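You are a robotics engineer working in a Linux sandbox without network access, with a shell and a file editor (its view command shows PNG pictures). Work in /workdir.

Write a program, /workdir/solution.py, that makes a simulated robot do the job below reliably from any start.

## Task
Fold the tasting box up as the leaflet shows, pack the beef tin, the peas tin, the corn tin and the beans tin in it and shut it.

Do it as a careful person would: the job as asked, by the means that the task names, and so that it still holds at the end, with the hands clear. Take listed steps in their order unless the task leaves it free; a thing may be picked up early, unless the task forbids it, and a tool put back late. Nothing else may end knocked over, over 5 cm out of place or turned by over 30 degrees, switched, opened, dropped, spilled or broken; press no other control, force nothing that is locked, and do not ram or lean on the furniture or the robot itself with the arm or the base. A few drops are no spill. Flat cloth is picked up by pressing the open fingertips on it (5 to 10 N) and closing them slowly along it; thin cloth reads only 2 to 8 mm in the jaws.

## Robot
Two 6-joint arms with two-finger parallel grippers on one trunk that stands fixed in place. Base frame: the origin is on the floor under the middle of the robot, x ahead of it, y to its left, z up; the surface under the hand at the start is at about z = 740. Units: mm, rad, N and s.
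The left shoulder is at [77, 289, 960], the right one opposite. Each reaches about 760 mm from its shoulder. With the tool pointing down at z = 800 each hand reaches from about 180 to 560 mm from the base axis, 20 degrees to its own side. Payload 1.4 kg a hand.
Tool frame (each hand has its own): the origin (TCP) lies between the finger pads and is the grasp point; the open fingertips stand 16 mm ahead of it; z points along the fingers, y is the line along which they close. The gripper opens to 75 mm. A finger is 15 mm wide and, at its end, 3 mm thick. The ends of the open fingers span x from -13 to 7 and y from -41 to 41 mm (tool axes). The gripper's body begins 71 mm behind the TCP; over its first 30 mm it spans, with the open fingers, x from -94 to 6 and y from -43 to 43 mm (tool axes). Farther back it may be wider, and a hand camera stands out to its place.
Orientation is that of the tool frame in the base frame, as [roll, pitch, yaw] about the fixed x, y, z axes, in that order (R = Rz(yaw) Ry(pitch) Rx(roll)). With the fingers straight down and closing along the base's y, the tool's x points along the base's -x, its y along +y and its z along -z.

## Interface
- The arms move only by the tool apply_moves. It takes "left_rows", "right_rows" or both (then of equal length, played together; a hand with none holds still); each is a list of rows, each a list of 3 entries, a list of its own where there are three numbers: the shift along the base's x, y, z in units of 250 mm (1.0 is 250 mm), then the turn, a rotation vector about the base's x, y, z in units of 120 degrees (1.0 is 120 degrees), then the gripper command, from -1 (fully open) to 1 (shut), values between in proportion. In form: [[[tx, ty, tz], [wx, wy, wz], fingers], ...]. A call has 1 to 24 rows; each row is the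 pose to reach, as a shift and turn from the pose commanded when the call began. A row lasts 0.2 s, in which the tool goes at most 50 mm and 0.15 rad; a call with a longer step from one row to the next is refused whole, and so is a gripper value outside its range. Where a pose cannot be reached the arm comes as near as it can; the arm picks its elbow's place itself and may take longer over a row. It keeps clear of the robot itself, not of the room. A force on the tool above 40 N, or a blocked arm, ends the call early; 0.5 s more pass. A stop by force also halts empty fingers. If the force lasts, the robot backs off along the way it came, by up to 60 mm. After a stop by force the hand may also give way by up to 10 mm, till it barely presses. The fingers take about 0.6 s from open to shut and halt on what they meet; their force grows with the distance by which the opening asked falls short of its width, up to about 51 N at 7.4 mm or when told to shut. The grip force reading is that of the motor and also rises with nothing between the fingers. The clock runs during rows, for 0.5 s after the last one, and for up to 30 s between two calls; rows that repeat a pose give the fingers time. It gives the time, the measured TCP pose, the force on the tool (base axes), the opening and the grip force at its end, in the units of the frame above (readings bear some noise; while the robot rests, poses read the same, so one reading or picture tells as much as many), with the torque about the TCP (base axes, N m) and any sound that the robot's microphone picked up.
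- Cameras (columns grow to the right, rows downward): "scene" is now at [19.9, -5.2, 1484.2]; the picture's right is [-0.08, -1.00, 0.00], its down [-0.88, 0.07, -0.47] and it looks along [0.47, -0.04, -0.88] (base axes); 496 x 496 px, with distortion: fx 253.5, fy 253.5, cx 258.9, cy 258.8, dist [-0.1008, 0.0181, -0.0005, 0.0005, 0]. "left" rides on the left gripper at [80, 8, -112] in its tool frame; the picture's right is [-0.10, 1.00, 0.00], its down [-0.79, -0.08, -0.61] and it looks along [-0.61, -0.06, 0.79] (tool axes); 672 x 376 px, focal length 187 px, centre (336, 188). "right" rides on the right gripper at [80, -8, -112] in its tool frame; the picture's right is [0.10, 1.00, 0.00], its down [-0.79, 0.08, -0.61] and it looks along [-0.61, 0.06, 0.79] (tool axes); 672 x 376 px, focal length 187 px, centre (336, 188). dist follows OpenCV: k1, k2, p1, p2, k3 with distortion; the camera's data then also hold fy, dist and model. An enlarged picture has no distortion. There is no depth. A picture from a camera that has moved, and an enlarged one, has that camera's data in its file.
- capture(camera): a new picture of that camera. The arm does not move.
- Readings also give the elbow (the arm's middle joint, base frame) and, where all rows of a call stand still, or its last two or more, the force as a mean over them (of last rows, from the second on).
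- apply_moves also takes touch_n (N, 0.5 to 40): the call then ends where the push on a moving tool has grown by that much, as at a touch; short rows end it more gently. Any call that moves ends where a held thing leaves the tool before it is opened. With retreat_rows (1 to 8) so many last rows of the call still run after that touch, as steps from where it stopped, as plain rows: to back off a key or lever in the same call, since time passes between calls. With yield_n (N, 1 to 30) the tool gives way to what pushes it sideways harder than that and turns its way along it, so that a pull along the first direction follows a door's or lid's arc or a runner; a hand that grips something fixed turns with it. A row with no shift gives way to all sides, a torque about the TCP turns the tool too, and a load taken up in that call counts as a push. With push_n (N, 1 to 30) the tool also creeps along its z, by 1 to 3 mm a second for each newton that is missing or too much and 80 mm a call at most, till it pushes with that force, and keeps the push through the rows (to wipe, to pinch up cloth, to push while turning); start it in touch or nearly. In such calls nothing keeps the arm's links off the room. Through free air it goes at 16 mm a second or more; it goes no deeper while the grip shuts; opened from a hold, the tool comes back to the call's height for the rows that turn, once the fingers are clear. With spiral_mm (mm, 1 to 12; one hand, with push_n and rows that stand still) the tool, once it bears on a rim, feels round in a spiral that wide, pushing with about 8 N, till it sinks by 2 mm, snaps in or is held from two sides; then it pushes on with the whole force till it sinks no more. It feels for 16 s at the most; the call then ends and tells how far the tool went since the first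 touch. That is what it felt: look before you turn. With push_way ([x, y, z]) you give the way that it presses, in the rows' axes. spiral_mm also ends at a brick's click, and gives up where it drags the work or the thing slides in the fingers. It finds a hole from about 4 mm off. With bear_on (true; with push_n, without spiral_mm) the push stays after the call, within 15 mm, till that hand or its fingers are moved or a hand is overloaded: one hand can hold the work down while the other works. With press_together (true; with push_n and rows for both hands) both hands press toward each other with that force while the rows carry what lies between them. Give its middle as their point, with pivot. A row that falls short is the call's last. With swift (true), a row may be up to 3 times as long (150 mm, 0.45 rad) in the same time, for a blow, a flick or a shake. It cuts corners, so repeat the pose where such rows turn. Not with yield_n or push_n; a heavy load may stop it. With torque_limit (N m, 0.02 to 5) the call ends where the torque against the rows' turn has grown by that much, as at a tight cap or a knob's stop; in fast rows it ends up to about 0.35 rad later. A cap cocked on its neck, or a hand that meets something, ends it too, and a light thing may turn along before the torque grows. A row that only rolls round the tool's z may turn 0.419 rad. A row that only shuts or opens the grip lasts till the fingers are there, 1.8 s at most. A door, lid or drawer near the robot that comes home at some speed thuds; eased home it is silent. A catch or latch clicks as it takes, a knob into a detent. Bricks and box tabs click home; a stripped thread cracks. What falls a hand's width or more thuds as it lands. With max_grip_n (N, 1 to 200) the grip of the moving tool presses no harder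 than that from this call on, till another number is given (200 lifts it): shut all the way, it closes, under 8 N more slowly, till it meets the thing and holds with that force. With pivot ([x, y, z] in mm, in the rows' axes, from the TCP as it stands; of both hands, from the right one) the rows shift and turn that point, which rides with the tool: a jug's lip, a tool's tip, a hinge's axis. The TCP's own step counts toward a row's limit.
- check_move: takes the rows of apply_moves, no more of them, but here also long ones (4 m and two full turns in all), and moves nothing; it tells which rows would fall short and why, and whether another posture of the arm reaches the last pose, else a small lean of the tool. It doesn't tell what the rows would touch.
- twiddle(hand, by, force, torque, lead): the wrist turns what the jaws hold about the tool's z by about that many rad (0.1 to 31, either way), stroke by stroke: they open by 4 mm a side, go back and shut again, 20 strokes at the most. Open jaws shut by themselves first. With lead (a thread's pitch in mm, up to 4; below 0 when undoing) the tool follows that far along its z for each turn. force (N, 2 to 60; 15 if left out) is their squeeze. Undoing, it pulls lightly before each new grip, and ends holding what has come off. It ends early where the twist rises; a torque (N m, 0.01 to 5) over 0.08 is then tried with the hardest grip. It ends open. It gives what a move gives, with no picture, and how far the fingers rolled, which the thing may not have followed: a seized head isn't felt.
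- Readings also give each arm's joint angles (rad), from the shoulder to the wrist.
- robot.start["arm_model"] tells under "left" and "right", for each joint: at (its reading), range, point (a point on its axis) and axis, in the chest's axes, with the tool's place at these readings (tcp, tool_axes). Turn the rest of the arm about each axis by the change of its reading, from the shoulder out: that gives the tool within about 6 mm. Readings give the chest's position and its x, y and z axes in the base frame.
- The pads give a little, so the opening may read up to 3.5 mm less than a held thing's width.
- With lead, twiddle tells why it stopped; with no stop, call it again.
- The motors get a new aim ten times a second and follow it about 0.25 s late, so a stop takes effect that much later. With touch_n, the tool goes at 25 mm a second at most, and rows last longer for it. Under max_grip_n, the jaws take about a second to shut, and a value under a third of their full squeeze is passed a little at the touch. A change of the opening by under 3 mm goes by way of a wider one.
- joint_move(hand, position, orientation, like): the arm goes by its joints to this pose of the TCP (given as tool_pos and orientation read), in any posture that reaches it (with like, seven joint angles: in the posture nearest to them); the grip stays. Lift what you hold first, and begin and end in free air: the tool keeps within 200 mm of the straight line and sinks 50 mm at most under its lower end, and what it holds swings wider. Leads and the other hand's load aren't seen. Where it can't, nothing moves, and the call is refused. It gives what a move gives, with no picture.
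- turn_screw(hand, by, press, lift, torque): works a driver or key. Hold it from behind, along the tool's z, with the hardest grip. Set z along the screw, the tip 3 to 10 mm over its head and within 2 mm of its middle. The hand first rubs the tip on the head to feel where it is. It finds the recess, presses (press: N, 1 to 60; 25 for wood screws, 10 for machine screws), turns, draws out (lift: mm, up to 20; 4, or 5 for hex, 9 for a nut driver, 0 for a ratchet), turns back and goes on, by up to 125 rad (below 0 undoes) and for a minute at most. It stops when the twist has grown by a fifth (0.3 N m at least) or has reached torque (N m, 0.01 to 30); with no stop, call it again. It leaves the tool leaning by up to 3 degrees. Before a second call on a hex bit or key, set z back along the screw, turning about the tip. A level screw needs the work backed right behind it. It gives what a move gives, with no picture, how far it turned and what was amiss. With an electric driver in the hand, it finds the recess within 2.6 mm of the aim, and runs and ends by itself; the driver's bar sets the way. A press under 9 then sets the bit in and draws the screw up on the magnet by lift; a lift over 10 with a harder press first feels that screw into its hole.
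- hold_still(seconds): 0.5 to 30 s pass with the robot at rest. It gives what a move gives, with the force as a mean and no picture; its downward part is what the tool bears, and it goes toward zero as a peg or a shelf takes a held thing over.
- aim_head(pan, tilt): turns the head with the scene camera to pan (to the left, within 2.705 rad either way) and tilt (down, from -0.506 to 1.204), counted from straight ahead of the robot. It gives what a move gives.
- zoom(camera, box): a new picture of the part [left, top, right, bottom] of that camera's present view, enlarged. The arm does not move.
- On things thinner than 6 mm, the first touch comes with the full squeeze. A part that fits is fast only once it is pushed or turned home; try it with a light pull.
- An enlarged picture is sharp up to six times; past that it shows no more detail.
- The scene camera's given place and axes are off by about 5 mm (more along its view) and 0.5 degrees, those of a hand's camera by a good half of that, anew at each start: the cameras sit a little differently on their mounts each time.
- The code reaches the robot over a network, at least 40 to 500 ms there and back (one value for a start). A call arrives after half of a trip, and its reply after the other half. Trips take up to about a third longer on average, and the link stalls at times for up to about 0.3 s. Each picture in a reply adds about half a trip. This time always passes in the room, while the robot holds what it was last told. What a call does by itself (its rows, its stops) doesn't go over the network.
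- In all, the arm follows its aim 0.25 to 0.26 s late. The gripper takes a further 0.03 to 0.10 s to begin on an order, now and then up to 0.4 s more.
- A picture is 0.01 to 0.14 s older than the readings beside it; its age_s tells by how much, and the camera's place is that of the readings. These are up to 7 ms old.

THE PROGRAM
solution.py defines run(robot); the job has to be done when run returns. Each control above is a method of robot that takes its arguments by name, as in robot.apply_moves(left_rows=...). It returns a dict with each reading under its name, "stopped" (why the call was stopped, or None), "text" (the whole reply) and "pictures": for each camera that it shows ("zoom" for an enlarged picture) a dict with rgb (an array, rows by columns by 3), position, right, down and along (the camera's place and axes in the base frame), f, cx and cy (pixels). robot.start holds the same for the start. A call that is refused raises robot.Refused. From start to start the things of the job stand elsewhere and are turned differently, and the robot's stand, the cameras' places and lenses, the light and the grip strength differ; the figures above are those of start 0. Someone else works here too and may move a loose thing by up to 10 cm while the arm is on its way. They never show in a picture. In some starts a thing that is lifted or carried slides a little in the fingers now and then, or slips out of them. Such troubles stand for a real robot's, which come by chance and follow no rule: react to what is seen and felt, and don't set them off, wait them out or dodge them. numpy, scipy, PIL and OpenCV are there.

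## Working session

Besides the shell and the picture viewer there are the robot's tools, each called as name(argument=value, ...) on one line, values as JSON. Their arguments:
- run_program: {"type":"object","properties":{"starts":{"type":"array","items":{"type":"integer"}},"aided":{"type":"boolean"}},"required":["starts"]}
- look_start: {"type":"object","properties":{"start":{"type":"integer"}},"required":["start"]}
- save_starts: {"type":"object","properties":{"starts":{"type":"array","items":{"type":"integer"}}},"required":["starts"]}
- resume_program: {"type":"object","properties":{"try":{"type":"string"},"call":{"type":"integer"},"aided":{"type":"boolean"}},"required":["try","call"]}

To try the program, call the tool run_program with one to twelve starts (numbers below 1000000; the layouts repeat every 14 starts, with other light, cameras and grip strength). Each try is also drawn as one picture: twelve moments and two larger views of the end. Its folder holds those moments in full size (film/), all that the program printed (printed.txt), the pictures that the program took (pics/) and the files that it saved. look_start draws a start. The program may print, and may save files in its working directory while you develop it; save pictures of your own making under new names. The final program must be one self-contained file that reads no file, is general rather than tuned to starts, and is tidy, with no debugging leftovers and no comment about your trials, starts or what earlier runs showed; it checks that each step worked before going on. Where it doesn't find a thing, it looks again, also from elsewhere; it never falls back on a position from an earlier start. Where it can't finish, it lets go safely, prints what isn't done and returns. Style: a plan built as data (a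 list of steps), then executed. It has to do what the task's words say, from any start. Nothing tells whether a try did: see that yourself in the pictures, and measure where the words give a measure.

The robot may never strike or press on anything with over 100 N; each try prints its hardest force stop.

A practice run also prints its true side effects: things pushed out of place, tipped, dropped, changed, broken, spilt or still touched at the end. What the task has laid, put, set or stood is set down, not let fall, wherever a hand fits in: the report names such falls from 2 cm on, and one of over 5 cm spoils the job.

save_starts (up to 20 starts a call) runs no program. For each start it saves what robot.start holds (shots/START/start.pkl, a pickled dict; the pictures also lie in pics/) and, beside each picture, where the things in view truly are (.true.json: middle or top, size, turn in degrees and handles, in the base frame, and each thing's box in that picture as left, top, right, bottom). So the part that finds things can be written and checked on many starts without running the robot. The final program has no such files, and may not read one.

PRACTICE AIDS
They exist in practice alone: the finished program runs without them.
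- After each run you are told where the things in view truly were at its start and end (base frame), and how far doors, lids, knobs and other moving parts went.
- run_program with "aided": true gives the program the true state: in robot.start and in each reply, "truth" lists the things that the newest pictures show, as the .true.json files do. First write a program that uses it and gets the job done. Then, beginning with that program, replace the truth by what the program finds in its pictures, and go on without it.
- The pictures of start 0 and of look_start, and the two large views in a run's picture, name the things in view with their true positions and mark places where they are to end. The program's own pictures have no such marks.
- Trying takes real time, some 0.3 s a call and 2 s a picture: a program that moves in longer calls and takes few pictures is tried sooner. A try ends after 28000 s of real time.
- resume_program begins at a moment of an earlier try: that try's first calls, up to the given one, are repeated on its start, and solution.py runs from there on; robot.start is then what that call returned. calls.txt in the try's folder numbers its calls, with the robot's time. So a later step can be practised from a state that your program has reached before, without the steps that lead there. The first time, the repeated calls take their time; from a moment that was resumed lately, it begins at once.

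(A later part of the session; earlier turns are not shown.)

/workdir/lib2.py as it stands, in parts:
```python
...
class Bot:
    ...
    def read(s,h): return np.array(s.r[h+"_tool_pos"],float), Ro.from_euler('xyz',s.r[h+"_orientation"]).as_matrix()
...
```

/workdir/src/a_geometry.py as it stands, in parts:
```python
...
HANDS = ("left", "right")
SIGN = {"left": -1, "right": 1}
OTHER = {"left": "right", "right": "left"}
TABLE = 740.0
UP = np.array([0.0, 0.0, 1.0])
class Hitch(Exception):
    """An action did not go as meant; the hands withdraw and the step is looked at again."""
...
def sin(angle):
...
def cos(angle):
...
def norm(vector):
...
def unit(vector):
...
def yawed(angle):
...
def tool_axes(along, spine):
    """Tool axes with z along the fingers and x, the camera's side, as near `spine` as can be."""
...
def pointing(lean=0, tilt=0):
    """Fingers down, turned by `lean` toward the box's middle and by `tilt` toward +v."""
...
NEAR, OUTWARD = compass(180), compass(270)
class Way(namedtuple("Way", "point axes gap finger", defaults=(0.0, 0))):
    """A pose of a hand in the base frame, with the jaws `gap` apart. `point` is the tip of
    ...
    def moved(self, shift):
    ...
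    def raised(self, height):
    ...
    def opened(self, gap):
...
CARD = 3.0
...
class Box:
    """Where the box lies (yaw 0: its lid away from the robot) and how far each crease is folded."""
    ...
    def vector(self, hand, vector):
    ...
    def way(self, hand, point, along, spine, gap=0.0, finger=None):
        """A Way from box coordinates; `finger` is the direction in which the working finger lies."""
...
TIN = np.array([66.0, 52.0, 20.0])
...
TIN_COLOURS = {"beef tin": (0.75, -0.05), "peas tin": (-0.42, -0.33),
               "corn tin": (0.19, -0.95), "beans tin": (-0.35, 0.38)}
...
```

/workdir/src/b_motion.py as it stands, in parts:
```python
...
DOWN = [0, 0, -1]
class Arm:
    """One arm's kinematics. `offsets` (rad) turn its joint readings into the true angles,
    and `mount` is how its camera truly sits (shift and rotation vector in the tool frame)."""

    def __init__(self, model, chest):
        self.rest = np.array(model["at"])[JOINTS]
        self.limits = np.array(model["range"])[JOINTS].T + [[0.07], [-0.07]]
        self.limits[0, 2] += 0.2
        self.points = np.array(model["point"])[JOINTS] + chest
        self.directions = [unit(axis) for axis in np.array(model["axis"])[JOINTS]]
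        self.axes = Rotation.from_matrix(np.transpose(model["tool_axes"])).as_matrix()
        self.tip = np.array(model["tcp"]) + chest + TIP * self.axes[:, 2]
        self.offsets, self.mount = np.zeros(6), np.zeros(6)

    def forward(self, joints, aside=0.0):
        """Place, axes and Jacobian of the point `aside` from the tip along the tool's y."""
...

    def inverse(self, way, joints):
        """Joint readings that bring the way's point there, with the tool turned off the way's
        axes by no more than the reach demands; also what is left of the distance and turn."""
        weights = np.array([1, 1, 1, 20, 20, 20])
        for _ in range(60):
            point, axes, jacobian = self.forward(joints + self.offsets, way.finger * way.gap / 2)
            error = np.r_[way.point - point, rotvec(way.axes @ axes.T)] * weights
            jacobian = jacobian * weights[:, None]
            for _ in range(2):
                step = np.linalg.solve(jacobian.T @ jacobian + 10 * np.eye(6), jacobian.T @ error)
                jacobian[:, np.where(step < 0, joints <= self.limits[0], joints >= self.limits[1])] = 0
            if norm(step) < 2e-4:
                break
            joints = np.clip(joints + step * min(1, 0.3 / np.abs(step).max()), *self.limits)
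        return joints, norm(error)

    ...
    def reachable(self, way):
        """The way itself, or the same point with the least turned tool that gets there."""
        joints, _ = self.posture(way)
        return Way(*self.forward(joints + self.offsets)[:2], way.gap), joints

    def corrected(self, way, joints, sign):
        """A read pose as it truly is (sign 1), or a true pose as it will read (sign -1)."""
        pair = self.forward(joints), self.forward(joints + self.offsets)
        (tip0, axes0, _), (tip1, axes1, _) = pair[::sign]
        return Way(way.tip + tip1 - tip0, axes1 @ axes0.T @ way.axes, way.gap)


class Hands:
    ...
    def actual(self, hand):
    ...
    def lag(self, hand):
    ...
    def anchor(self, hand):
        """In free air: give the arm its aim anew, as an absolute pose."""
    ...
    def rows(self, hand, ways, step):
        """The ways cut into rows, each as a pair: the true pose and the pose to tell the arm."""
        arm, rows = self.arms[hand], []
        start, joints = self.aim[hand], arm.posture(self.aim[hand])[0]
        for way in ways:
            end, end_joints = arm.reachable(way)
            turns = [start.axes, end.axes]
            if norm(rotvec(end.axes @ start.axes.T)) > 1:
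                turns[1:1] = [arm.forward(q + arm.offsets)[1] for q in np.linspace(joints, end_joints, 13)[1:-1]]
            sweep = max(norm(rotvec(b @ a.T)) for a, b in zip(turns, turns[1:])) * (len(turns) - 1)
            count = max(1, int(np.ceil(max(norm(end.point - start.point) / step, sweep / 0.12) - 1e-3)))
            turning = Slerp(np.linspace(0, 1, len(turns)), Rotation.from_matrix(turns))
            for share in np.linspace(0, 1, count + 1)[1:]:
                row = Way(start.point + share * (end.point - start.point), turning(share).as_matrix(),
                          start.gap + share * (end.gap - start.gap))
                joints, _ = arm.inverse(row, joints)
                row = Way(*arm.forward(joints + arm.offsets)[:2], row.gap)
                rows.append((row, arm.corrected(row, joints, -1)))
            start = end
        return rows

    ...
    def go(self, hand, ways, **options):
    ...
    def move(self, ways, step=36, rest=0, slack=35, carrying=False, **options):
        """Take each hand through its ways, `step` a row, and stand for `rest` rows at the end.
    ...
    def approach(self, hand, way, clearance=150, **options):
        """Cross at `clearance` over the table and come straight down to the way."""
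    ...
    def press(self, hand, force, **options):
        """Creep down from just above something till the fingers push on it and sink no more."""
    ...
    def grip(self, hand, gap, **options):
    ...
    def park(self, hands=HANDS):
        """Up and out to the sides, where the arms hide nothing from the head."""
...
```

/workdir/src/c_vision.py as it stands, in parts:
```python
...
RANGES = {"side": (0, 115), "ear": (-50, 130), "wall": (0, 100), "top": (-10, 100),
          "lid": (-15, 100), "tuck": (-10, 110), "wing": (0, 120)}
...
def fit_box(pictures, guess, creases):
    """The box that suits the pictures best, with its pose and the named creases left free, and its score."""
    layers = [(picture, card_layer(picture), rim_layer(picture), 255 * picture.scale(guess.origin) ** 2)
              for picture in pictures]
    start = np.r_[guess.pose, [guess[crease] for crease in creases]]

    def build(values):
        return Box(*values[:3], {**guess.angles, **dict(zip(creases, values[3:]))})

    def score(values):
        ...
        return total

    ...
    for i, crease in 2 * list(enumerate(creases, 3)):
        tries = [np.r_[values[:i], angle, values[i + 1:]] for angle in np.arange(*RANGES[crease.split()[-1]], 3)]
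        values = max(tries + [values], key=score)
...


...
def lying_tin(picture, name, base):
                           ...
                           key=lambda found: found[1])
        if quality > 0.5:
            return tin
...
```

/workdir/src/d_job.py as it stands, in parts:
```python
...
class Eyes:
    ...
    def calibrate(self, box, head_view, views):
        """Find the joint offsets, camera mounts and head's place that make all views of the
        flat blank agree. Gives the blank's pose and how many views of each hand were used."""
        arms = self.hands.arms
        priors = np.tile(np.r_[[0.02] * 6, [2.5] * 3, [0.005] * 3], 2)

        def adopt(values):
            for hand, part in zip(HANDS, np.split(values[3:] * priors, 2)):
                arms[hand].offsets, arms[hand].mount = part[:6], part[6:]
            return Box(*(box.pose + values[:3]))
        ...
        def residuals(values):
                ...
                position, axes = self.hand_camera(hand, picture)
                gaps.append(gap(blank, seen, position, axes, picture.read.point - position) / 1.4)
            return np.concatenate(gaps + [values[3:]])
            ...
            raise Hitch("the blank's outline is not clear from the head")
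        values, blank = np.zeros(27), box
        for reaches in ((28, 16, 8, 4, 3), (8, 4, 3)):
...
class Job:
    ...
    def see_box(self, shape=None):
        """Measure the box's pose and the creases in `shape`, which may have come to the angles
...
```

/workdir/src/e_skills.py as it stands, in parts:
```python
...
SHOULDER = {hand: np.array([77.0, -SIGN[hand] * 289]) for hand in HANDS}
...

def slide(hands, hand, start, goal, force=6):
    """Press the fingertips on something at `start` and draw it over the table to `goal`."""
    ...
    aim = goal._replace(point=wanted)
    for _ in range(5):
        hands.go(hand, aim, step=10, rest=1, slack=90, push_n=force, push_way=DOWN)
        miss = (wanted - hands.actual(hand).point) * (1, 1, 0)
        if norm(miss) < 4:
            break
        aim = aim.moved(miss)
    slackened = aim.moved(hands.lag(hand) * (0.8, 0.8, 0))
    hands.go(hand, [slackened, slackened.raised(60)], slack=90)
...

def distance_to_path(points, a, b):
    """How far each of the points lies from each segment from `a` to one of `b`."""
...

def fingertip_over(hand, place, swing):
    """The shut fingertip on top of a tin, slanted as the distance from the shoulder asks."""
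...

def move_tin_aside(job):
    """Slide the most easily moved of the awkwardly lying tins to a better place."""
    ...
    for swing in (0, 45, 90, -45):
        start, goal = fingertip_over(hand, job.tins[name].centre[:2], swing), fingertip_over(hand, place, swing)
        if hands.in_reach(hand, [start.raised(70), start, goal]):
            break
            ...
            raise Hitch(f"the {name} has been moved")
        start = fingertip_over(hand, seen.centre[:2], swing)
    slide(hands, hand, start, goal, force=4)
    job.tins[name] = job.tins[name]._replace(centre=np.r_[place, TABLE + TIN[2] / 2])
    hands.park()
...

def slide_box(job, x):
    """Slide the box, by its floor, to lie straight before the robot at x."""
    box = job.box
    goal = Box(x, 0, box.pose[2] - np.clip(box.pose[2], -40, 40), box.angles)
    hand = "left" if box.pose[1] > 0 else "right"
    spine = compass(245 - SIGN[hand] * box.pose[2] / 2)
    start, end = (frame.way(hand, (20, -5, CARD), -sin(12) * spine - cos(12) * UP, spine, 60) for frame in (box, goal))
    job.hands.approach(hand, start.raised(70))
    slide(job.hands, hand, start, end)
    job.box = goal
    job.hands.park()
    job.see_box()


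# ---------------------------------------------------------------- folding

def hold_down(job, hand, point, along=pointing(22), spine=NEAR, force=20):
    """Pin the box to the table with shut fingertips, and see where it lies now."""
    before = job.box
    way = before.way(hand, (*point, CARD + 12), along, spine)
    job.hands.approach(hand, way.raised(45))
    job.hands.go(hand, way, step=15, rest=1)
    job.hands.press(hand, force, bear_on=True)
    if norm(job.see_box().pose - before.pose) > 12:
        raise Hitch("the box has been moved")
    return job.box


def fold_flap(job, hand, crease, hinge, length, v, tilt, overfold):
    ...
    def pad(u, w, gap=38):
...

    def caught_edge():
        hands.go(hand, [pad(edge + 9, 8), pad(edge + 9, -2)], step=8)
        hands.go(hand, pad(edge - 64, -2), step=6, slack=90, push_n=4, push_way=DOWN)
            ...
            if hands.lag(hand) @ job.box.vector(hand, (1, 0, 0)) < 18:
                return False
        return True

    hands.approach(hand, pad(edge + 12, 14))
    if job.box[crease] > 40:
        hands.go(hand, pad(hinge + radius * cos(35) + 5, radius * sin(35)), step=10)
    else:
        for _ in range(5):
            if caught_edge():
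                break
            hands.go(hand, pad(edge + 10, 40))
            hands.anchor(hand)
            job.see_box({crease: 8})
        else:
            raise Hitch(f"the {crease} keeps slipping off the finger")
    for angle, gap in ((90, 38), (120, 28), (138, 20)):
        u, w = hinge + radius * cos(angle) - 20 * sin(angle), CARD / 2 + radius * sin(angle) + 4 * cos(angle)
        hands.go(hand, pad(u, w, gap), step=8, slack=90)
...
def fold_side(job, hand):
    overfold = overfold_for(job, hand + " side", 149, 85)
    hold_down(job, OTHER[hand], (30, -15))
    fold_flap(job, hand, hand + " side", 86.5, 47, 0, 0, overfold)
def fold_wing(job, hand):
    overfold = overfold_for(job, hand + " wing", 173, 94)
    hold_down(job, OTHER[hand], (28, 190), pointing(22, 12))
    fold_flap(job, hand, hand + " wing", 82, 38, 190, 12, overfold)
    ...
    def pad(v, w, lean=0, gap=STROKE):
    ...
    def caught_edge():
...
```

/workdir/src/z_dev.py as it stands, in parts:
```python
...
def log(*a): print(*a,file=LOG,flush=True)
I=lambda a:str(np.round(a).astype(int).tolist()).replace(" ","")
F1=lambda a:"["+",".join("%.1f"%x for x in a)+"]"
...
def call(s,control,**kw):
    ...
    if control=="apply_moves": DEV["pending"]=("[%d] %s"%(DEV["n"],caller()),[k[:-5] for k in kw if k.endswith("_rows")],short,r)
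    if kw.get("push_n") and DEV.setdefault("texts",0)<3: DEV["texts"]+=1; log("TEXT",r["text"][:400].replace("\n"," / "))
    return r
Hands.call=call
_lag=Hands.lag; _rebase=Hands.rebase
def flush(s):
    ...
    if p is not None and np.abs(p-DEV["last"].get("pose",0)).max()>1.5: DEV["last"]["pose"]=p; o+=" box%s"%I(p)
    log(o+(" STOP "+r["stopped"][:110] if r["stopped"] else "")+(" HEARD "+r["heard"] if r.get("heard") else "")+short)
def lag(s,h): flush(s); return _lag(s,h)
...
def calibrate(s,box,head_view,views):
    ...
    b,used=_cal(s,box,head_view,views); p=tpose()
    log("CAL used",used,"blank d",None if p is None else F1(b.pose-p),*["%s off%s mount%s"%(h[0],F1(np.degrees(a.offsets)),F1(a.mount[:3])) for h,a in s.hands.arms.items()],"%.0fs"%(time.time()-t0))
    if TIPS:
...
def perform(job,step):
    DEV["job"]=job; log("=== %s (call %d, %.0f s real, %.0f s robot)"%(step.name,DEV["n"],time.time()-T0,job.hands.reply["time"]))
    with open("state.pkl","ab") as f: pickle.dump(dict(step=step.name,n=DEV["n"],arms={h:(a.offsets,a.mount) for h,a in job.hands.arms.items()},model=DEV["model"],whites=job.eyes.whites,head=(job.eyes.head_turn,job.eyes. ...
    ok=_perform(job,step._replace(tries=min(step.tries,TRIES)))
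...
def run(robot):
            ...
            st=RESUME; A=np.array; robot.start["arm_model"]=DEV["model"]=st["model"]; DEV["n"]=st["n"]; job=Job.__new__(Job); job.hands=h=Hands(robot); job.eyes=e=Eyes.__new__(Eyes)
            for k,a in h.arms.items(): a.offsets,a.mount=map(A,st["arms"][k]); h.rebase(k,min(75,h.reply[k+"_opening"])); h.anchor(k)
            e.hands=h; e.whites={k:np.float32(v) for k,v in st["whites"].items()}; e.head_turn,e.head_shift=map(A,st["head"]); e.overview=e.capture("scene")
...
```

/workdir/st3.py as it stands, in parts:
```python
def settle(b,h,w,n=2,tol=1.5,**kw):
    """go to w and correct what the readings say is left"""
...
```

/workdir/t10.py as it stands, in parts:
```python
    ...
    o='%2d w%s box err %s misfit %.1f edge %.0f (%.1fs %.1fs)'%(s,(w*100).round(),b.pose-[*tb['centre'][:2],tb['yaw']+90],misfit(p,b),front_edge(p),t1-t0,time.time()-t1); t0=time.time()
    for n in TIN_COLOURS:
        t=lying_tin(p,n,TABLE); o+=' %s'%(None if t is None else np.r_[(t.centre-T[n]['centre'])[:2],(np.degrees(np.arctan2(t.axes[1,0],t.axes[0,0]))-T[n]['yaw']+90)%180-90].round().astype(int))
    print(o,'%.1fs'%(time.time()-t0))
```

```bash
cd /workdir; cat > ed.py <<'E'
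def sub(path,a,b,n=1):
    path='/workdir/src/'+[f for f in __import__('os').listdir('/workdir/src') if f.startswith(path)][0]
    s=open(path).read(); assert a in s,(path,a); open(path,'w').write(s.replace(a,b) if n==0 else s.replace(a,b,n))
def block(path,start,end,new):
    path='/workdir/src/'+[f for f in __import__('os').listdir('/workdir/src') if f.startswith(path)][0]
    s=open(path).read(); a=s.index(start); b=s.index(end,a+1) if end else len(s); open(path,'w').write(s[:a]+new+s[b:])
E
python3 - <<'E'
from ed import *
sub('b','''`offsets` (rad) turn its joint readings into the true angles,
    and `mount` is how''','''`offsets` (rad) and `shift` turn its joint readings into its true
    pose, and `mount` is how''')
sub('b',"self.offsets, self.mount = np.zeros(6), np.zeros(6)","self.offsets, self.shift, self.mount = np.zeros(6), np.zeros(3), np.zeros(6)")
sub('b','''    def inverse(self''','''    def truly(self, joints, aside=0.0):
        tip, axes, jacobian = self.forward(joints + self.offsets, aside)
        return tip + self.shift, axes, jacobian

    def inverse(self''')
sub('b',"self.forward(joints + self.offsets, way.finger * way.gap / 2)","self.truly(joints, way.finger * way.gap / 2)")
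sub('b',"Way(*self.forward(joints + self.offsets)[:2], way.gap)","Way(*self.truly(joints)[:2], way.gap)")
sub('b',"self.forward(joints), self.forward(joints + self.offsets)","self.forward(joints), self.truly(joints)")
sub('b',"arm.forward(q + arm.offsets)[1]","arm.truly(q)[1]")
sub('b',"arm.forward(joints + arm.offsets)[:2]","arm.truly(joints)[:2]")
sub('d',"np.r_[[0.02] * 6, [2.5] * 3, [0.005] * 3]","np.r_[0.012, 0.012, 0.012, 0.05, 0.03, 0.02, [12] * 3, [2.5] * 3, [0.005] * 3]")
sub('d',"arms[hand].offsets, arms[hand].mount = part[:6], part[6:]","arms[hand].offsets, arms[hand].shift, arms[hand].mount = np.split(part, [6, 9])")
sub('d',"np.zeros(27)","np.zeros(33)")
sub('d',"position) / 1.4)","position) / 1.1)")
sub('d',"Find the joint offsets, camera mounts","Find the arms' offsets, the camera mounts")
sub('z',"(a.offsets,a.mount)","(a.offsets,a.shift,a.mount)")
sub('z',"a.offsets,a.mount=map","a.offsets,a.shift,a.mount=map")
sub('z','''"%s off%s mount%s"%(h[0],F1(np.degrees(a.offsets)),F1(a.mount[:3]))''','''"%s off%s t%s mount%s"%(h[0],F1(np.degrees(a.offsets)),I(a.shift),F1(a.mount[:3]))''')
sub('z','''    if kw.get("push_n") and DEV.setdefault("texts",0)<3: DEV["texts"]+=1; log("TEXT",r["text"][:400].replace("\\n"," / "))
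''','')
sub('z','''    log(o+(" STOP''','''    for n in TIN_COLOURS:
        if n in DEV["truth"]:
            c=np.array(DEV["truth"][n]["centre"])
            if np.abs(c-DEV["last"].setdefault(n,c)).max()>3: DEV["last"][n]=c; o+=" %s%s"%(n[:-4],I(c-(0,0,750)))
    log(o+(" STOP''')
sub('c',"quality > 0.5","quality > 0.45")
sub('c','''        return Box(*values[:3], {**guess.angles, **dict(zip(creases, values[3:]))})''','''        return Box(*values[:3], {**guess.angles, **dict(zip(creases, np.clip(values[3:], *limits)))})''')
sub('c','''    def build(values):
        return Box(''','''    limits = np.reshape([RANGES[crease.split()[-1]] for crease in creases], (-1, 2)).T

    def build(values):
        return Box(''')
sub('c',"np.arange(*RANGES[crease.split()[-1]], 3)","np.arange(*limits[:, i - 3], 3)")
block('e','def slide(','def distance_to_path','''def slide(hands, paths, force):
    """Press the fingertips on something and draw it over the table, each hand along its path of Ways."""
    aims = {}
    for hand, path in paths.items():
        sag = hands.settle(hand, path[0].raised(12), step=20)
        hands.go(hand, path[0].moved(sag).raised(1), step=4)
        hands.press(hand, force)
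        offset = hands.aim[hand].point - path[0].point
        if offset[2] < -10:
            raise Hitch("the finger has found nothing to press on")
        aims[hand] = [way.moved(offset) for way in path]
    ends = {hand: path[-1].point for hand, path in aims.items()}
    for _ in range(4):
        hands.move(aims, step=12, rest=2, slack=90, push_n=force, push_way=DOWN)
        misses = {hand: (ends[hand] - hands.actual(hand).point) * (1, 1, 0) for hand in paths}
        if max(map(norm, misses.values())) < 5:
            break
        aims = {hand: [path[-1].moved(0.8 * misses[hand])] for hand, path in aims.items()}
    eased = {hand: hands.aim[hand].moved(hands.lag(hand) * (0.8, 0.8, 0)) for hand in paths}
    hands.move({hand: [way, way.raised(60)] for hand, way in eased.items()}, slack=90)


''')
sub('e',"    slide(hands, hand, start, goal, force=4)\n","    slide(hands, {hand: [start, goal]}, force=4)\n")
block('e','def slide_box(','# ---------------------------------------------------------------- folding','''def slide_box(job, x):
    """Slide the box to lie straight before the robot at x: by both its side flaps while they
    lie flat, and by a pinch on the right side once that stands."""
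    hands, box = job.hands, job.box
    change = (x, 0, 0) - box.pose
    change[2] = np.clip(change[2], -45, 45)
    shares = np.linspace(0, 1, 2 + int((norm(change[:2]) + 2 * abs(change[2])) / 10))
    stages = [Box(*(box.pose + share * change), box.angles) for share in shares]
    if box["right side"] < 60:
        paths = {hand: [fingertip_at(hand, stage.origin + stage.vector(hand, (105, 0, CARD))) for stage in stages]
                 for hand in HANDS}
        for hand, path in paths.items():
            hands.approach(hand, path[0].raised(50), clearance=110)
        slide(hands, paths, force=6)
    else:
        point = 86.5 + 32 * cos(box["right side"]), 0, 32
        path = [stage.way("right", point, pointing(), NEAR) for stage in stages]
        hands.approach("right", path[0].opened(36).raised(45))
        sag = hands.settle("right", path[0].opened(36), step=15)
        hands.grip("right", 0)
        hands.go("right", [way.moved(sag).raised(3) for way in path] + [path[-1].moved(sag)], step=12, rest=1)
        hands.grip("right", 36)
    job.box = stages[-1]
    hands.park()
    job.see_box()


''')
block('e','def fingertip_over(','def move_tin_aside','''def fingertip_at(hand, point, swing=0):
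    """The shut fingertip at a point, slanted as the distance from the shoulder asks."""
    outward = np.r_[point[:2] - SHOULDER[hand], 0]
    slant = np.interp(norm(outward), (130, 240, 400, 600), (-25, 0, 0, 35))
    return Way(point, tool_axes(unit(outward) * sin(slant) - UP * cos(slant), yawed(SIGN[hand] * swing) @ -outward))


''')
sub('e','''        start, goal = fingertip_over(hand, job.tins[name].centre[:2], swing), fingertip_over(hand, place, swing)
''','''        start, goal = (fingertip_at(hand, np.r_[at, TABLE + TIN[2]], swing) for at in (job.tins[name].centre[:2], place))
''')
sub('e',"start = fingertip_over(hand, seen.centre[:2], swing)","start = fingertip_at(hand, seen.centre + UP * TIN[2] / 2, swing)")
block('e','    def caught_edge():\n        hands.go(hand, [pad(edge + 9','    hands.approach(hand, pad(edge + 12','''    def caught_edge(depth):
        hands.go(hand, [pad(edge + 9, 8), pad(edge + 9, -2)], step=8)
        hands.go(hand, pad(edge - depth, -2), step=8, slack=120, push_n=4, push_way=DOWN)
        for share, inward in zip(np.linspace(0.2, 0.72, 5), (depth, depth, depth, (depth + 64) / 2, 64)):
            hands.go(hand, pad(edge - inward, share * length + 1), step=3, slack=120)
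            if hands.lag(hand) @ job.box.vector(hand, (1, 0, 0)) < 18:
                return share > 0.7
        return True

''')
sub('e','''        for _ in range(5):
            if caught_edge():
                break
            hands.go(hand, pad(edge + 10, 40))
            hands.anchor(hand)
            job.see_box({crease: 8})
''','''        for depth in (76, 80, 86, 92):
            if caught_edge(depth if job.box[crease] < 8 else 64):
                break
            hands.go(hand, pad(edge + 10, 40))
            hands.anchor(hand)
            job.see_box({crease: 8})
''')
sub('e','hold_down(job, OTHER[hand], (30, -15))','hold_down(job, OTHER[hand], (42, -15))')
sub('e','(28, 190)','(45, 190)')
E
grep -n "caught_edge" src/e_skills.py; sed -n '/def pull/,/^def /p' st3.py | head -20
```

```text
178:    def caught_edge(depth):
192:            if caught_edge(depth if job.box[crease] < 8 else 64):
286:    def caught_edge():
296:        caught = caught_edge()
def pull(b,x,y):
    h="right"; b.boxframe(); G=lambda w,op:way(h,(0,-71,w),Z(0,5),(1,0,0),op)
    b.go(h,[G(90,40),G(25,40)],rest=1); b.go(h,G(25,0),rest=4)
    b.O=np.array([x,y,740.]); b.B=rot([0,0,1],-90); b.go(h,G(25,0),step=15,rest=2); b.go(h,G(25,35),rest=3); b.go(h,G(100,35)); b.park(); b.look()
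def pack(b,h,name,u,v):
```

```bash
cd /workdir; python3 - <<'E'
from ed import *
sub('e','''< 18:
                return share > 0.7''','''< 16:
                return False''')
block('e','    hands.approach(hand, pad(edge + 12','    for angle, gap in ((90, 38)','''    hands.approach(hand, pad(edge + 12, 14))
    for depth in (76, 80, 86, 92):
        if job.box[crease] > 25:
            hands.go(hand, [pad(edge + 9, 6), pad(hinge + radius + 3, 8),
                            pad(hinge + radius * cos(35) + 5, radius * sin(35))], step=10)
            break
        if caught_edge(depth):
            break
        hands.go(hand, [pad(hinge + 20, 70), pad(edge + 12, 55)], slack=90)
        hands.anchor(hand)
        job.see_box({crease: 8})
    else:
        raise Hitch(f"the {crease} keeps slipping off the finger")
''')
E
./mk.py CHECK=True TRUE_ANGLES=True TRUE_TINS=True TRIES=2; cat > lg.sh <<'E'
#!/bin/bash
# lg.sh run_start from-pattern [lines]  : compact log view
grep -v "take_beari\|park:\|withdraw" /workdir/runs/$1/log.txt | grep -A${3:-40} -m1 -- "$2" | sed 's/ |$//' | cut -c1-${4:-150}
E
cat > sm.sh <<'E'
#!/bin/bash
# sm.sh run : summary for every start
for d in /workdir/runs/$1_*; do echo "## $(basename $d)"; grep "^===\|^!!\|STOP\|SHORT\|FAILED\|REFUSED\|Error\|^END" $d/log.txt | grep -v "Not done" | sed 's/^=== \(.*\) (call \([0-9]*\), .*/>\2 \1/; s/fold \(up\|in\) the //; s/ p\[.*|//' | cut -c1-${2:-120} | tr '\n' ';' | cut -c1-${3:-1500}; echo; done
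E
chmod +x lg.sh sm.sh
```

```text
(no output)
```

run_program(starts=[10,0,9,3,5], aided=true)

```text
start 10: the program ran to its end; ended at 767 s after 749 calls; force stops 1, the hardest at 44 N; side effects: none; picture: runs/062_start10/film.png
truly, at the start (base frame, mm): tasting box middle [403.0, 40.0, 741.0], turned -86.0 degrees; beef tin middle [214.0, 257.0, 750.0], turned 88.0 degrees; tasting box inside top [405.0, 40.0, 743.0], turned -86.0 degrees; peas tin middle [488.0, 292.0, 750.0], turned 14.0 degrees; corn tin middle [229.0, -272.0, 750.0], turned -59.0 degrees; beans tin middle [345.0, -193.0, 750.0], turned -159.0 degrees; tasting box right front ear middle [311.0, -77.0, 741.0], turned to -0.0 degrees (shut 90.0, open 0.0); tasting box right side middle [410.0, -70.0, 741.0], turned to 0.0 degrees (shut 90.0, open 0.0); tasting box left front ear middle [296.0, 143.0, 741.0], turned to -0.0 degrees (shut 90.0, open 0.0); tasting box right back ear middle [507.0, -63.0, 741.0], turned to 0.0 degrees (shut 90.0, open 0.0); tasting box left side middle [396.0, 150.0, 741.0], turned to 0.0 degrees (shut 90.0, open 0.0); tasting box front wall middle [306.0, 33.0, 741.0], turned to -0.0 degrees (shut 90.0, open 0.0); tasting box wall top middle [279.0, 31.0, 741.0], turned to -0.0 degrees (shut 90.0, open 0.0); tasting box inner wall middle [252.0, 30.0, 741.0], turned to 0.0 degrees (shut 90.0, open 0.0); tasting box back wall middle [501.0, 46.0, 741.0], turned to -0.0 degrees (shut 90.0, open 0.0); tasting box left back ear middle [493.0, 156.0, 741.0], turned to 0.0 degrees (shut 90.0, open 0.0)
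truly, at the end (base frame, mm): tasting box middle [401.0, -4.0, 741.0], turned -89.0 degrees; beef tin middle [341.0, 238.0, 750.0], turned 92.0 degrees; tasting box inside top [403.0, -4.0, 743.0], turned -89.0 degrees; peas tin middle [488.0, 292.0, 750.0], turned 14.0 degrees; corn tin middle [339.0, -348.0, 750.0], turned -79.0 degrees; beans tin middle [342.0, -234.0, 750.0], turned -168.0 degrees; cup bracket middle [509.0, -605.0, 744.0], turned -90.0 degrees; catch beaker middle [566.0, -490.0, 779.0], turned -90.0 degrees; tasting box right side middle [403.0, -92.0, 765.0], turned to 87.1 degrees (shut 90.0, open 0.0); tasting box right front ear middle [329.0, -64.0, 766.0], turned to 84.3 degrees (shut 90.0, open 0.0); tasting box left side middle [400.0, 84.0, 765.0], turned to 87.5 degrees (shut 90.0, open 0.0); tasting box left front ear middle [327.0, 54.0, 766.0], turned to 84.7 degrees (shut 90.0, open 0.0); stand leg middle [681.0, -470.0, 813.0], turned 90.0 degrees
truly, parts that move: tasting box right front ear turns from 90 (shut) to 0 (open) degrees: -0 at the start, -48.8 to 132.4 on the way, 84.3 at the end; tasting box right side turns from 90 (shut) to 0 (open) degrees: 0 at the start, 0 to 152.4 on the way, 87.1 at the end; tasting box left front ear turns from 90 (shut) to 0 (open) degrees: -0 at the start, -50.1 to 134.5 on the way, 84.7 at the end; tasting box right back ear turns from 90 (shut) to 0 (open) degrees: 0 at the start, -48.7 to 172 on the way, 97.7 at the end; tasting box left side turns from 90 (shut) to 0 (open) degrees: 0 at the start, 0 to 152.6 on the way, 87.5 at the end; tasting box front wall turns from 90 (shut) to 0 (open) degrees: -0 at the start, -0 to 90.6 on the way, 47.2 at the end; tasting box wall top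 turns from 90 (shut) to 0 (open) degrees: -0 at the start, -0.8 to 97.6 on the way, 55.2 at the end; tasting box inner wall turns from 90 (shut) to 0 (open) degrees: 0 at the start, -1.3 to 84.4 on the way, 44.2 at the end
roll the inner wall down into its slots: stopped in row 3 (right hand): the force on the tool passed its limit at 44 N (the readings are from after the stop); the commanded pose is now the measured one
Not done: roll the inner wall down into its slots; fold the lid's right wing; fold the lid's left wing; raise the back wall; fold the tuck flap; pack the beef tin; pack the peas tin; pack the corn tin; pack the beans tin; shut the lid

start 0: the program ran to its end; ended at 618 s after 498 calls; force stops 0; side effects: none; picture: runs/062_start0/film.png
truly, at the start (base frame, mm): tasting box middle [467.0, -88.0, 741.0], turned -124.0 degrees; beef tin middle [390.0, 220.0, 750.0], turned 71.0 degrees; tasting box inside top [469.0, -89.0, 743.0], turned -124.0 degrees; peas tin middle [533.0, 219.0, 750.0], turned 160.0 degrees; corn tin middle [274.0, -228.0, 750.0], turned -139.0 degrees; beans tin middle [407.0, -279.0, 750.0], turned -158.0 degrees; tasting box right front ear middle [323.0, -124.0, 741.0], turned to -0.0 degrees (shut 90.0, open 0.0); tasting box right side middle [406.0, -180.0, 741.0], turned to 0.0 degrees (shut 90.0, open 0.0); tasting box inner wall middle [342.0, -4.0, 741.0], turned to 0.0 degrees (shut 90.0, open 0.0); tasting box front wall middle [386.0, -34.0, 741.0], turned to -0.0 degrees (shut 90.0, open 0.0); tasting box wall top middle [364.0, -19.0, 741.0], turned to -0.0 degrees (shut 90.0, open 0.0); tasting box left front ear middle [445.0, 59.0, 741.0], turned to -0.0 degrees (shut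 90.0, open 0.0); tasting box right back ear middle [487.0, -234.0, 741.0], turned to 0.0 degrees (shut 90.0, open 0.0); tasting box back wall middle [549.0, -143.0, 741.0], turned to -0.0 degrees (shut 90.0, open 0.0); tasting box left side middle [529.0, 3.0, 741.0], turned to 0.0 degrees (shut 90.0, open 0.0); tasting box right lid wing middle [573.0, -279.0, 741.0], turned to 0.0 degrees (shut 90.0, open 0.0)
truly, at the end (base frame, mm): tasting box middle [397.0, -4.0, 741.0], turned -94.0 degrees; beef tin middle [390.0, 220.0, 750.0], turned 71.0 degrees; tasting box inside top [399.0, -4.0, 743.0], turned -94.0 degrees; peas tin middle [500.0, 263.0, 750.0], turned 165.0 degrees; corn tin middle [331.0, -360.0, 750.0], turned -171.0 degrees; beans tin middle [407.0, -279.0, 750.0], turned -158.0 degrees; tasting box left front ear middle [321.0, 68.0, 771.0], turned to 68.2 degrees (shut 90.0, open 0.0); tasting box right side middle [391.0, -96.0, 764.0], turned to 75.6 degrees (shut 90.0, open 0.0); tasting box left side middle [404.0, 88.0, 764.0], turned to 75.9 degrees (shut 90.0, open 0.0); tasting box right front ear middle [312.0, -63.0, 771.0], turned to 69.4 degrees (shut 90.0, open 0.0); cup bracket middle [559.0, -655.0, 744.0], turned -90.0 degrees; catch beaker middle [616.0, -540.0, 779.0], turned -90.0 degrees; tasting box right back ear middle [461.0, -75.0, 771.0], turned to 94.2 degrees (shut 90.0, open 0.0)
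truly, parts that move: tasting box right front ear turns from 90 (shut) to 0 (open) degrees: -0 at the start, -26.5 to 133.5 on the way, 69.4 at the end; tasting box right side turns from 90 (shut) to 0 (open) degrees: 0 at the start, -0.1 to 146 on the way, 75.6 at the end; tasting box inner wall turns from 90 (shut) to 0 (open) degrees: 0 at the start, 0 to 0 on the way, 0 at the end; tasting box front wall turns from 90 (shut) to 0 (open) degrees: -0 at the start, -0 to 0.2 on the way, 0 at the end; tasting box wall top turns from 90 (shut) to 0 (open) degrees: -0 at the start, -0 to -0 on the way, 0 at the end; tasting box left front ear turns from 90 (shut) to 0 (open) degrees: -0 at the start, -19.5 to 132.1 on the way, 68.2 at the end; tasting box right back ear turns from 90 (shut) to 0 (open) degrees: 0 at the start, -26.5 to 172 on the way, 94.2 at the end; tasting box back wall turns from 90 (shut) to 0 (open) degrees: -0 at the start, -0 to 0.1 on the way, 0 at the end
raise the front wall: a hand did not get where it was sent
raise the front wall: a hand did not get where it was sent
Not done: raise the front wall; roll the inner wall down into its slots; fold the lid's right wing; fold the lid's left wing; raise the back wall; fold the tuck flap; pack the beef tin; pack the peas tin; pack the corn tin; pack the beans tin; shut the lid

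start 9: the program ran to its end; ended at 474 s after 420 calls; force stops 0; side effects: none; picture: runs/062_start9/film.png
truly, at the start (base frame, mm): tasting box middle [453.0, 103.0, 741.0], turned -79.0 degrees; beef tin middle [384.0, 313.0, 750.0], turned 84.0 degrees; tasting box inside top [455.0, 103.0, 743.0], turned -79.0 degrees; peas tin middle [579.0, 364.0, 750.0], turned 95.0 degrees; corn tin middle [381.0, -211.0, 750.0], turned 140.0 degrees; beans tin middle [677.0, -217.0, 750.0], turned -61.0 degrees; tasting box right front ear middle [375.0, -23.0, 741.0], turned to -0.0 degrees (shut 90.0, open 0.0); tasting box inner wall middle [305.0, 75.0, 741.0], turned to -0.0 degrees (shut 90.0, open 0.0); tasting box wall top middle [331.0, 80.0, 741.0], turned to -0.0 degrees (shut 90.0, open 0.0); tasting box left front ear middle [335.0, 193.0, 741.0], turned to -0.0 degrees (shut 90.0, open 0.0); tasting box front wall middle [357.0, 85.0, 741.0], turned to -0.0 degrees (shut 90.0, open 0.0); tasting box left side middle [433.0, 211.0, 741.0], turned to 0.0 degrees (shut 90.0, open 0.0); tasting box right side middle [473.0, -5.0, 741.0], turned to 0.0 degrees (shut 90.0, open 0.0); tasting box left back ear middle [529.0, 229.0, 741.0], turned to 0.0 degrees (shut 90.0, open 0.0); tasting box back wall middle [549.0, 121.0, 741.0], turned to -0.0 degrees (shut 90.0, open 0.0); tasting box right back ear middle [569.0, 13.0, 741.0], turned to 0.0 degrees (shut 90.0, open 0.0)
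truly, at the end (base frame, mm): tasting box middle [500.0, 27.0, 742.0], turned -82.0 degrees; beef tin middle [384.0, 313.0, 750.0], turned 84.0 degrees; tasting box inside top [502.0, 27.0, 743.0], turned -82.0 degrees; peas tin middle [489.0, 352.0, 750.0], turned 95.0 degrees; corn tin middle [382.0, -233.0, 750.0], turned 136.0 degrees; beans tin middle [504.0, -258.0, 750.0], turned -64.0 degrees; tasting box left front ear middle [386.0, 121.0, 742.0], turned to 0.5 degrees (shut 90.0, open 0.0); tasting box right front ear middle [416.0, -87.0, 761.0], turned to 0.2 degrees (shut 90.0, open 0.0); tasting box left side middle [484.0, 136.0, 742.0], turned to 0.6 degrees (shut 90.0, open 0.0)
truly, parts that move: tasting box right front ear turns from 90 (shut) to 0 (open) degrees: -0 at the start, -0 to 0.2 on the way, 0.2 at the end; tasting box inner wall turns from 90 (shut) to 0 (open) degrees: -0 at the start, -0.1 to -0 on the way, -0.1 at the end; tasting box wall top turns from 90 (shut) to 0 (open) degrees: -0 at the start, -0.2 to -0 on the way, -0.2 at the end; tasting box left front ear turns from 90 (shut) to 0 (open) degrees: -0 at the start, -0 to 0.5 on the way, 0.5 at the end; tasting box front wall turns from 90 (shut) to 0 (open) degrees: -0 at the start, -0 to 0.5 on the way, 0.5 at the end; tasting box left side turns from 90 (shut) to 0 (open) degrees: 0 at the start, 0 to 0.7 on the way, 0.6 at the end; tasting box right side turns from 90 (shut) to 0 (open) degrees: 0 at the start, -0.1 to 109.6 on the way, 55.1 at the end; tasting box left back ear turns from 90 (shut) to 0 (open) degrees: 0 at the start, 0 to 0.6 on the way, 0.6 at the end
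fold up the right side: the right side keeps slipping off the finger
fold up the right side: the right side keeps slipping off the finger
Not done: fold up the right side; fold up the left side; fold in the right front ear; fold in the right back ear; fold in the left front ear; fold in the left back ear; raise the front wall; roll the inner wall down into its slots; fold the lid's right wing; fold the lid's left wing; raise the back wall; fold the tuck flap; pack the beef tin; pack the peas tin; pack the corn tin; pack the beans tin; shut the lid

start 3: the program ran to its end; ended at 461 s after 317 calls; force stops 0; side effects: none; picture: runs/062_start3/film.png
truly, at the start (base frame, mm): tasting box middle [362.0, 69.0, 741.0], turned -96.0 degrees; beef tin middle [397.0, 423.0, 750.0], turned -14.0 degrees; tasting box inside top [364.0, 69.0, 743.0], turned -96.0 degrees; peas tin middle [481.0, 334.0, 750.0], turned -24.0 degrees; corn tin middle [393.0, -199.0, 750.0], turned 69.0 degrees; beans tin middle [522.0, -176.0, 750.0], turned -7.0 degrees; tasting box right front ear middle [252.0, -30.0, 741.0], turned to -0.0 degrees (shut 90.0, open 0.0); tasting box right side middle [351.0, -41.0, 741.0], turned to 0.0 degrees (shut 90.0, open 0.0); tasting box front wall middle [265.0, 79.0, 741.0], turned to -0.0 degrees (shut 90.0, open 0.0); tasting box wall top middle [238.0, 81.0, 741.0], turned to -0.0 degrees (shut 90.0, open 0.0); tasting box inner wall middle [212.0, 84.0, 741.0], turned to -0.0 degrees (shut 90.0, open 0.0); tasting box left front ear middle [274.0, 188.0, 741.0], turned to -0.0 degrees (shut 90.0, open 0.0); tasting box left side middle [374.0, 178.0, 741.0], turned to 0.0 degrees (shut 90.0, open 0.0); tasting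 box right back ear middle [448.0, -50.0, 741.0], turned to 0.0 degrees (shut 90.0, open 0.0); tasting box left back ear middle [470.0, 168.0, 741.0], turned to 0.0 degrees (shut 90.0, open 0.0); tasting box back wall middle [460.0, 59.0, 741.0], turned to -0.0 degrees (shut 90.0, open 0.0)
truly, at the end (base frame, mm): tasting box middle [393.0, 10.0, 741.0], turned -93.0 degrees; beef tin middle [397.0, 423.0, 750.0], turned -14.0 degrees; tasting box inside top [395.0, 9.0, 743.0], turned -93.0 degrees; peas tin middle [481.0, 334.0, 750.0], turned -24.0 degrees; corn tin middle [393.0, -242.0, 750.0], turned 61.0 degrees; beans tin middle [509.0, -265.0, 750.0], turned -6.0 degrees; tasting box left front ear middle [298.0, 124.0, 742.0], turned to 0.0 degrees (shut 90.0, open 0.0); cup bracket middle [559.0, -555.0, 744.0], turned -90.0 degrees; tasting box left side middle [398.0, 120.0, 742.0], turned to 0.1 degrees (shut 90.0, open 0.0); catch beaker middle [616.0, -440.0, 779.0], turned -90.0 degrees; tasting box right front ear middle [288.0, -96.0, 742.0], turned to 0.1 degrees (shut 90.0, open 0.0); tasting box right side middle [388.0, -101.0, 742.0], turned to 0.0 degrees (shut 90.0, open 0.0); tasting box left back ear middle [495.0, 115.0, 742.0], turned to 0.1 degrees (shut 90.0, open 0.0); tasting box right back ear middle [485.0, -105.0, 742.0], turned to 0.4 degrees (shut 90.0, open 0.0)
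truly, parts that move: tasting box right front ear turns from 90 (shut) to 0 (open) degrees: -0 at the start, -0 to 0.1 on the way, 0.1 at the end; tasting box right side turns from 90 (shut) to 0 (open) degrees: 0 at the start, 0 to 12.6 on the way, 0 at the end; tasting box front wall turns from 90 (shut) to 0 (open) degrees: -0 at the start, -0 to -0 on the way, 0 at the end; tasting box wall top turns from 90 (shut) to 0 (open) degrees: -0 at the start, -0 to -0 on the way, -0 at the end; tasting box inner wall turns from 90 (shut) to 0 (open) degrees: -0 at the start, -0 to -0 on the way, -0 at the end; tasting box left front ear turns from 90 (shut) to 0 (open) degrees: -0 at the start, -0 to 0.1 on the way, 0 at the end; tasting box left side turns from 90 (shut) to 0 (open) degrees: 0 at the start, 0 to 0.1 on the way, 0.1 at the end; tasting box right back ear turns from 90 (shut) to 0 (open) degrees: 0 at the start, 0 to 0.4 on the way, 0.4 at the end
fold up the right side: the right side keeps slipping off the finger
fold up the right side: the right side keeps slipping off the finger
Not done: fold up the right side; fold up the left side; fold in the right front ear; fold in the right back ear; fold in the left front ear; fold in the left back ear; raise the front wall; roll the inner wall down into its slots; fold the lid's right wing; fold the lid's left wing; raise the back wall; fold the tuck flap; pack the beef tin; pack the peas tin; pack the corn tin; pack the beans tin; shut the lid

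start 5: the program ran to its end; ended at 368 s after 336 calls; force stops 1, the hardest at 40 N; side effects: none; picture: runs/062_start5/film.png
truly, at the start (base frame, mm): tasting box middle [408.0, -23.0, 741.0], turned -102.0 degrees; beef tin middle [224.0, 186.0, 750.0], turned -104.0 degrees; tasting box inside top [410.0, -23.0, 743.0], turned -102.0 degrees; peas tin middle [476.0, 233.0, 750.0], turned 138.0 degrees; corn tin middle [229.0, -258.0, 750.0], turned -36.0 degrees; beans tin middle [447.0, -228.0, 750.0], turned 74.0 degrees; tasting box right front ear middle [287.0, -110.0, 741.0], turned to -0.0 degrees (shut 90.0, open 0.0); tasting box right side middle [385.0, -131.0, 741.0], turned to 0.0 degrees (shut 90.0, open 0.0); tasting box front wall middle [312.0, -2.0, 741.0], turned to -0.0 degrees (shut 90.0, open 0.0); tasting box wall top middle [286.0, 3.0, 741.0], turned to -0.0 degrees (shut 90.0, open 0.0); tasting box inner wall middle [260.0, 9.0, 741.0], turned to 0.0 degrees (shut 90.0, open 0.0); tasting box left front ear middle [333.0, 106.0, 741.0], turned to -0.0 degrees (shut 90.0, open 0.0); tasting box right back ear middle [480.0, -151.0, 741.0], turned to 0.0 degrees (shut 90.0, open 0.0); tasting box back wall middle [504.0, -43.0, 741.0], turned to -0.0 degrees (shut 90.0, open 0.0); tasting box left side middle [431.0, 85.0, 741.0], turned to 0.0 degrees (shut 90.0, open 0.0); tasting box right lid wing middle [576.0, -161.0, 741.0], turned to 0.0 degrees (shut 90.0, open 0.0)
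truly, at the end (base frame, mm): tasting box middle [397.0, 21.0, 741.0], turned -97.0 degrees; beef tin middle [335.0, 238.0, 750.0], turned -81.0 degrees; tasting box inside top [399.0, 21.0, 743.0], turned -97.0 degrees; peas tin middle [476.0, 233.0, 750.0], turned 138.0 degrees; corn tin middle [341.0, -240.0, 750.0], turned -38.0 degrees; beans tin middle [447.0, -228.0, 750.0], turned 74.0 degrees; tasting box left front ear middle [311.0, 142.0, 742.0], turned to 0.3 degrees (shut 90.0, open 0.0); catch beaker middle [566.0, -540.0, 779.0], turned -90.0 degrees; cup bracket middle [509.0, -655.0, 744.0], turned -90.0 degrees; tasting box left side middle [410.0, 131.0, 742.0], turned to 0.6 degrees (shut 90.0, open 0.0); tasting box right front ear middle [285.0, -76.0, 742.0], turned to 0.1 degrees (shut 90.0, open 0.0); tasting box right side middle [384.0, -88.0, 742.0], turned to 0.0 degrees (shut 90.0, open 0.0); tasting box inner wall middle [247.0, 39.0, 742.0], turned to -0.1 degrees (shut 90.0, open 0.0); tasting box wall top middle [273.0, 36.0, 742.0], turned to -0.2 degrees (shut 90.0, open 0.0); tasting box left back ear middle [506.0, 119.0, 742.0], turned to 0.1 degrees (shut 90.0, open 0.0); tasting box front wall middle [300.0, 33.0, 742.0], turned to 0.3 degrees (shut 90.0, open 0.0)
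truly, parts that move: tasting box right front ear turns from 90 (shut) to 0 (open) degrees: -0 at the start, -0 to 0.1 on the way, 0.1 at the end; tasting box right side turns from 90 (shut) to 0 (open) degrees: 0 at the start, 0 to 13 on the way, 0 at the end; tasting box front wall turns from 90 (shut) to 0 (open) degrees: -0 at the start, -0 to 0.5 on the way, 0.3 at the end; tasting box wall top turns from 90 (shut) to 0 (open) degrees: -0 at the start, -0.3 to -0 on the way, -0.2 at the end; tasting box inner wall turns from 90 (shut) to 0 (open) degrees: 0 at the start, -0.1 to 0 on the way, -0.1 at the end; tasting box left front ear turns from 90 (shut) to 0 (open) degrees: -0 at the start, -0 to 0.4 on the way, 0.3 at the end; tasting box right back ear turns from 90 (shut) to 0 (open) degrees: 0 at the start, 0 to 0.2 on the way, 0.2 at the end; tasting box back wall turns from 90 (shut) to 0 (open) degrees: -0 at the start, -0 to 0.2 on the way, 0 at the end
fold up the right side: stopped in row 13 (left hand): the force on the tool passed its limit at 40 N (the readings are from after the stop); the commanded pose is now the measured one
fold up the right side: the right side keeps slipping off the finger
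Not done: fold up the right side; fold up the left side; fold in the right front ear; fold in the right back ear; fold in the left front ear; fold in the left back ear; raise the front wall; roll the inner wall down into its slots; fold the lid's right wing; fold the lid's left wing; raise the back wall; fold the tuck flap; pack the beef tin; pack the peas tin; pack the corn tin; pack the beans tin; shut the lid
```

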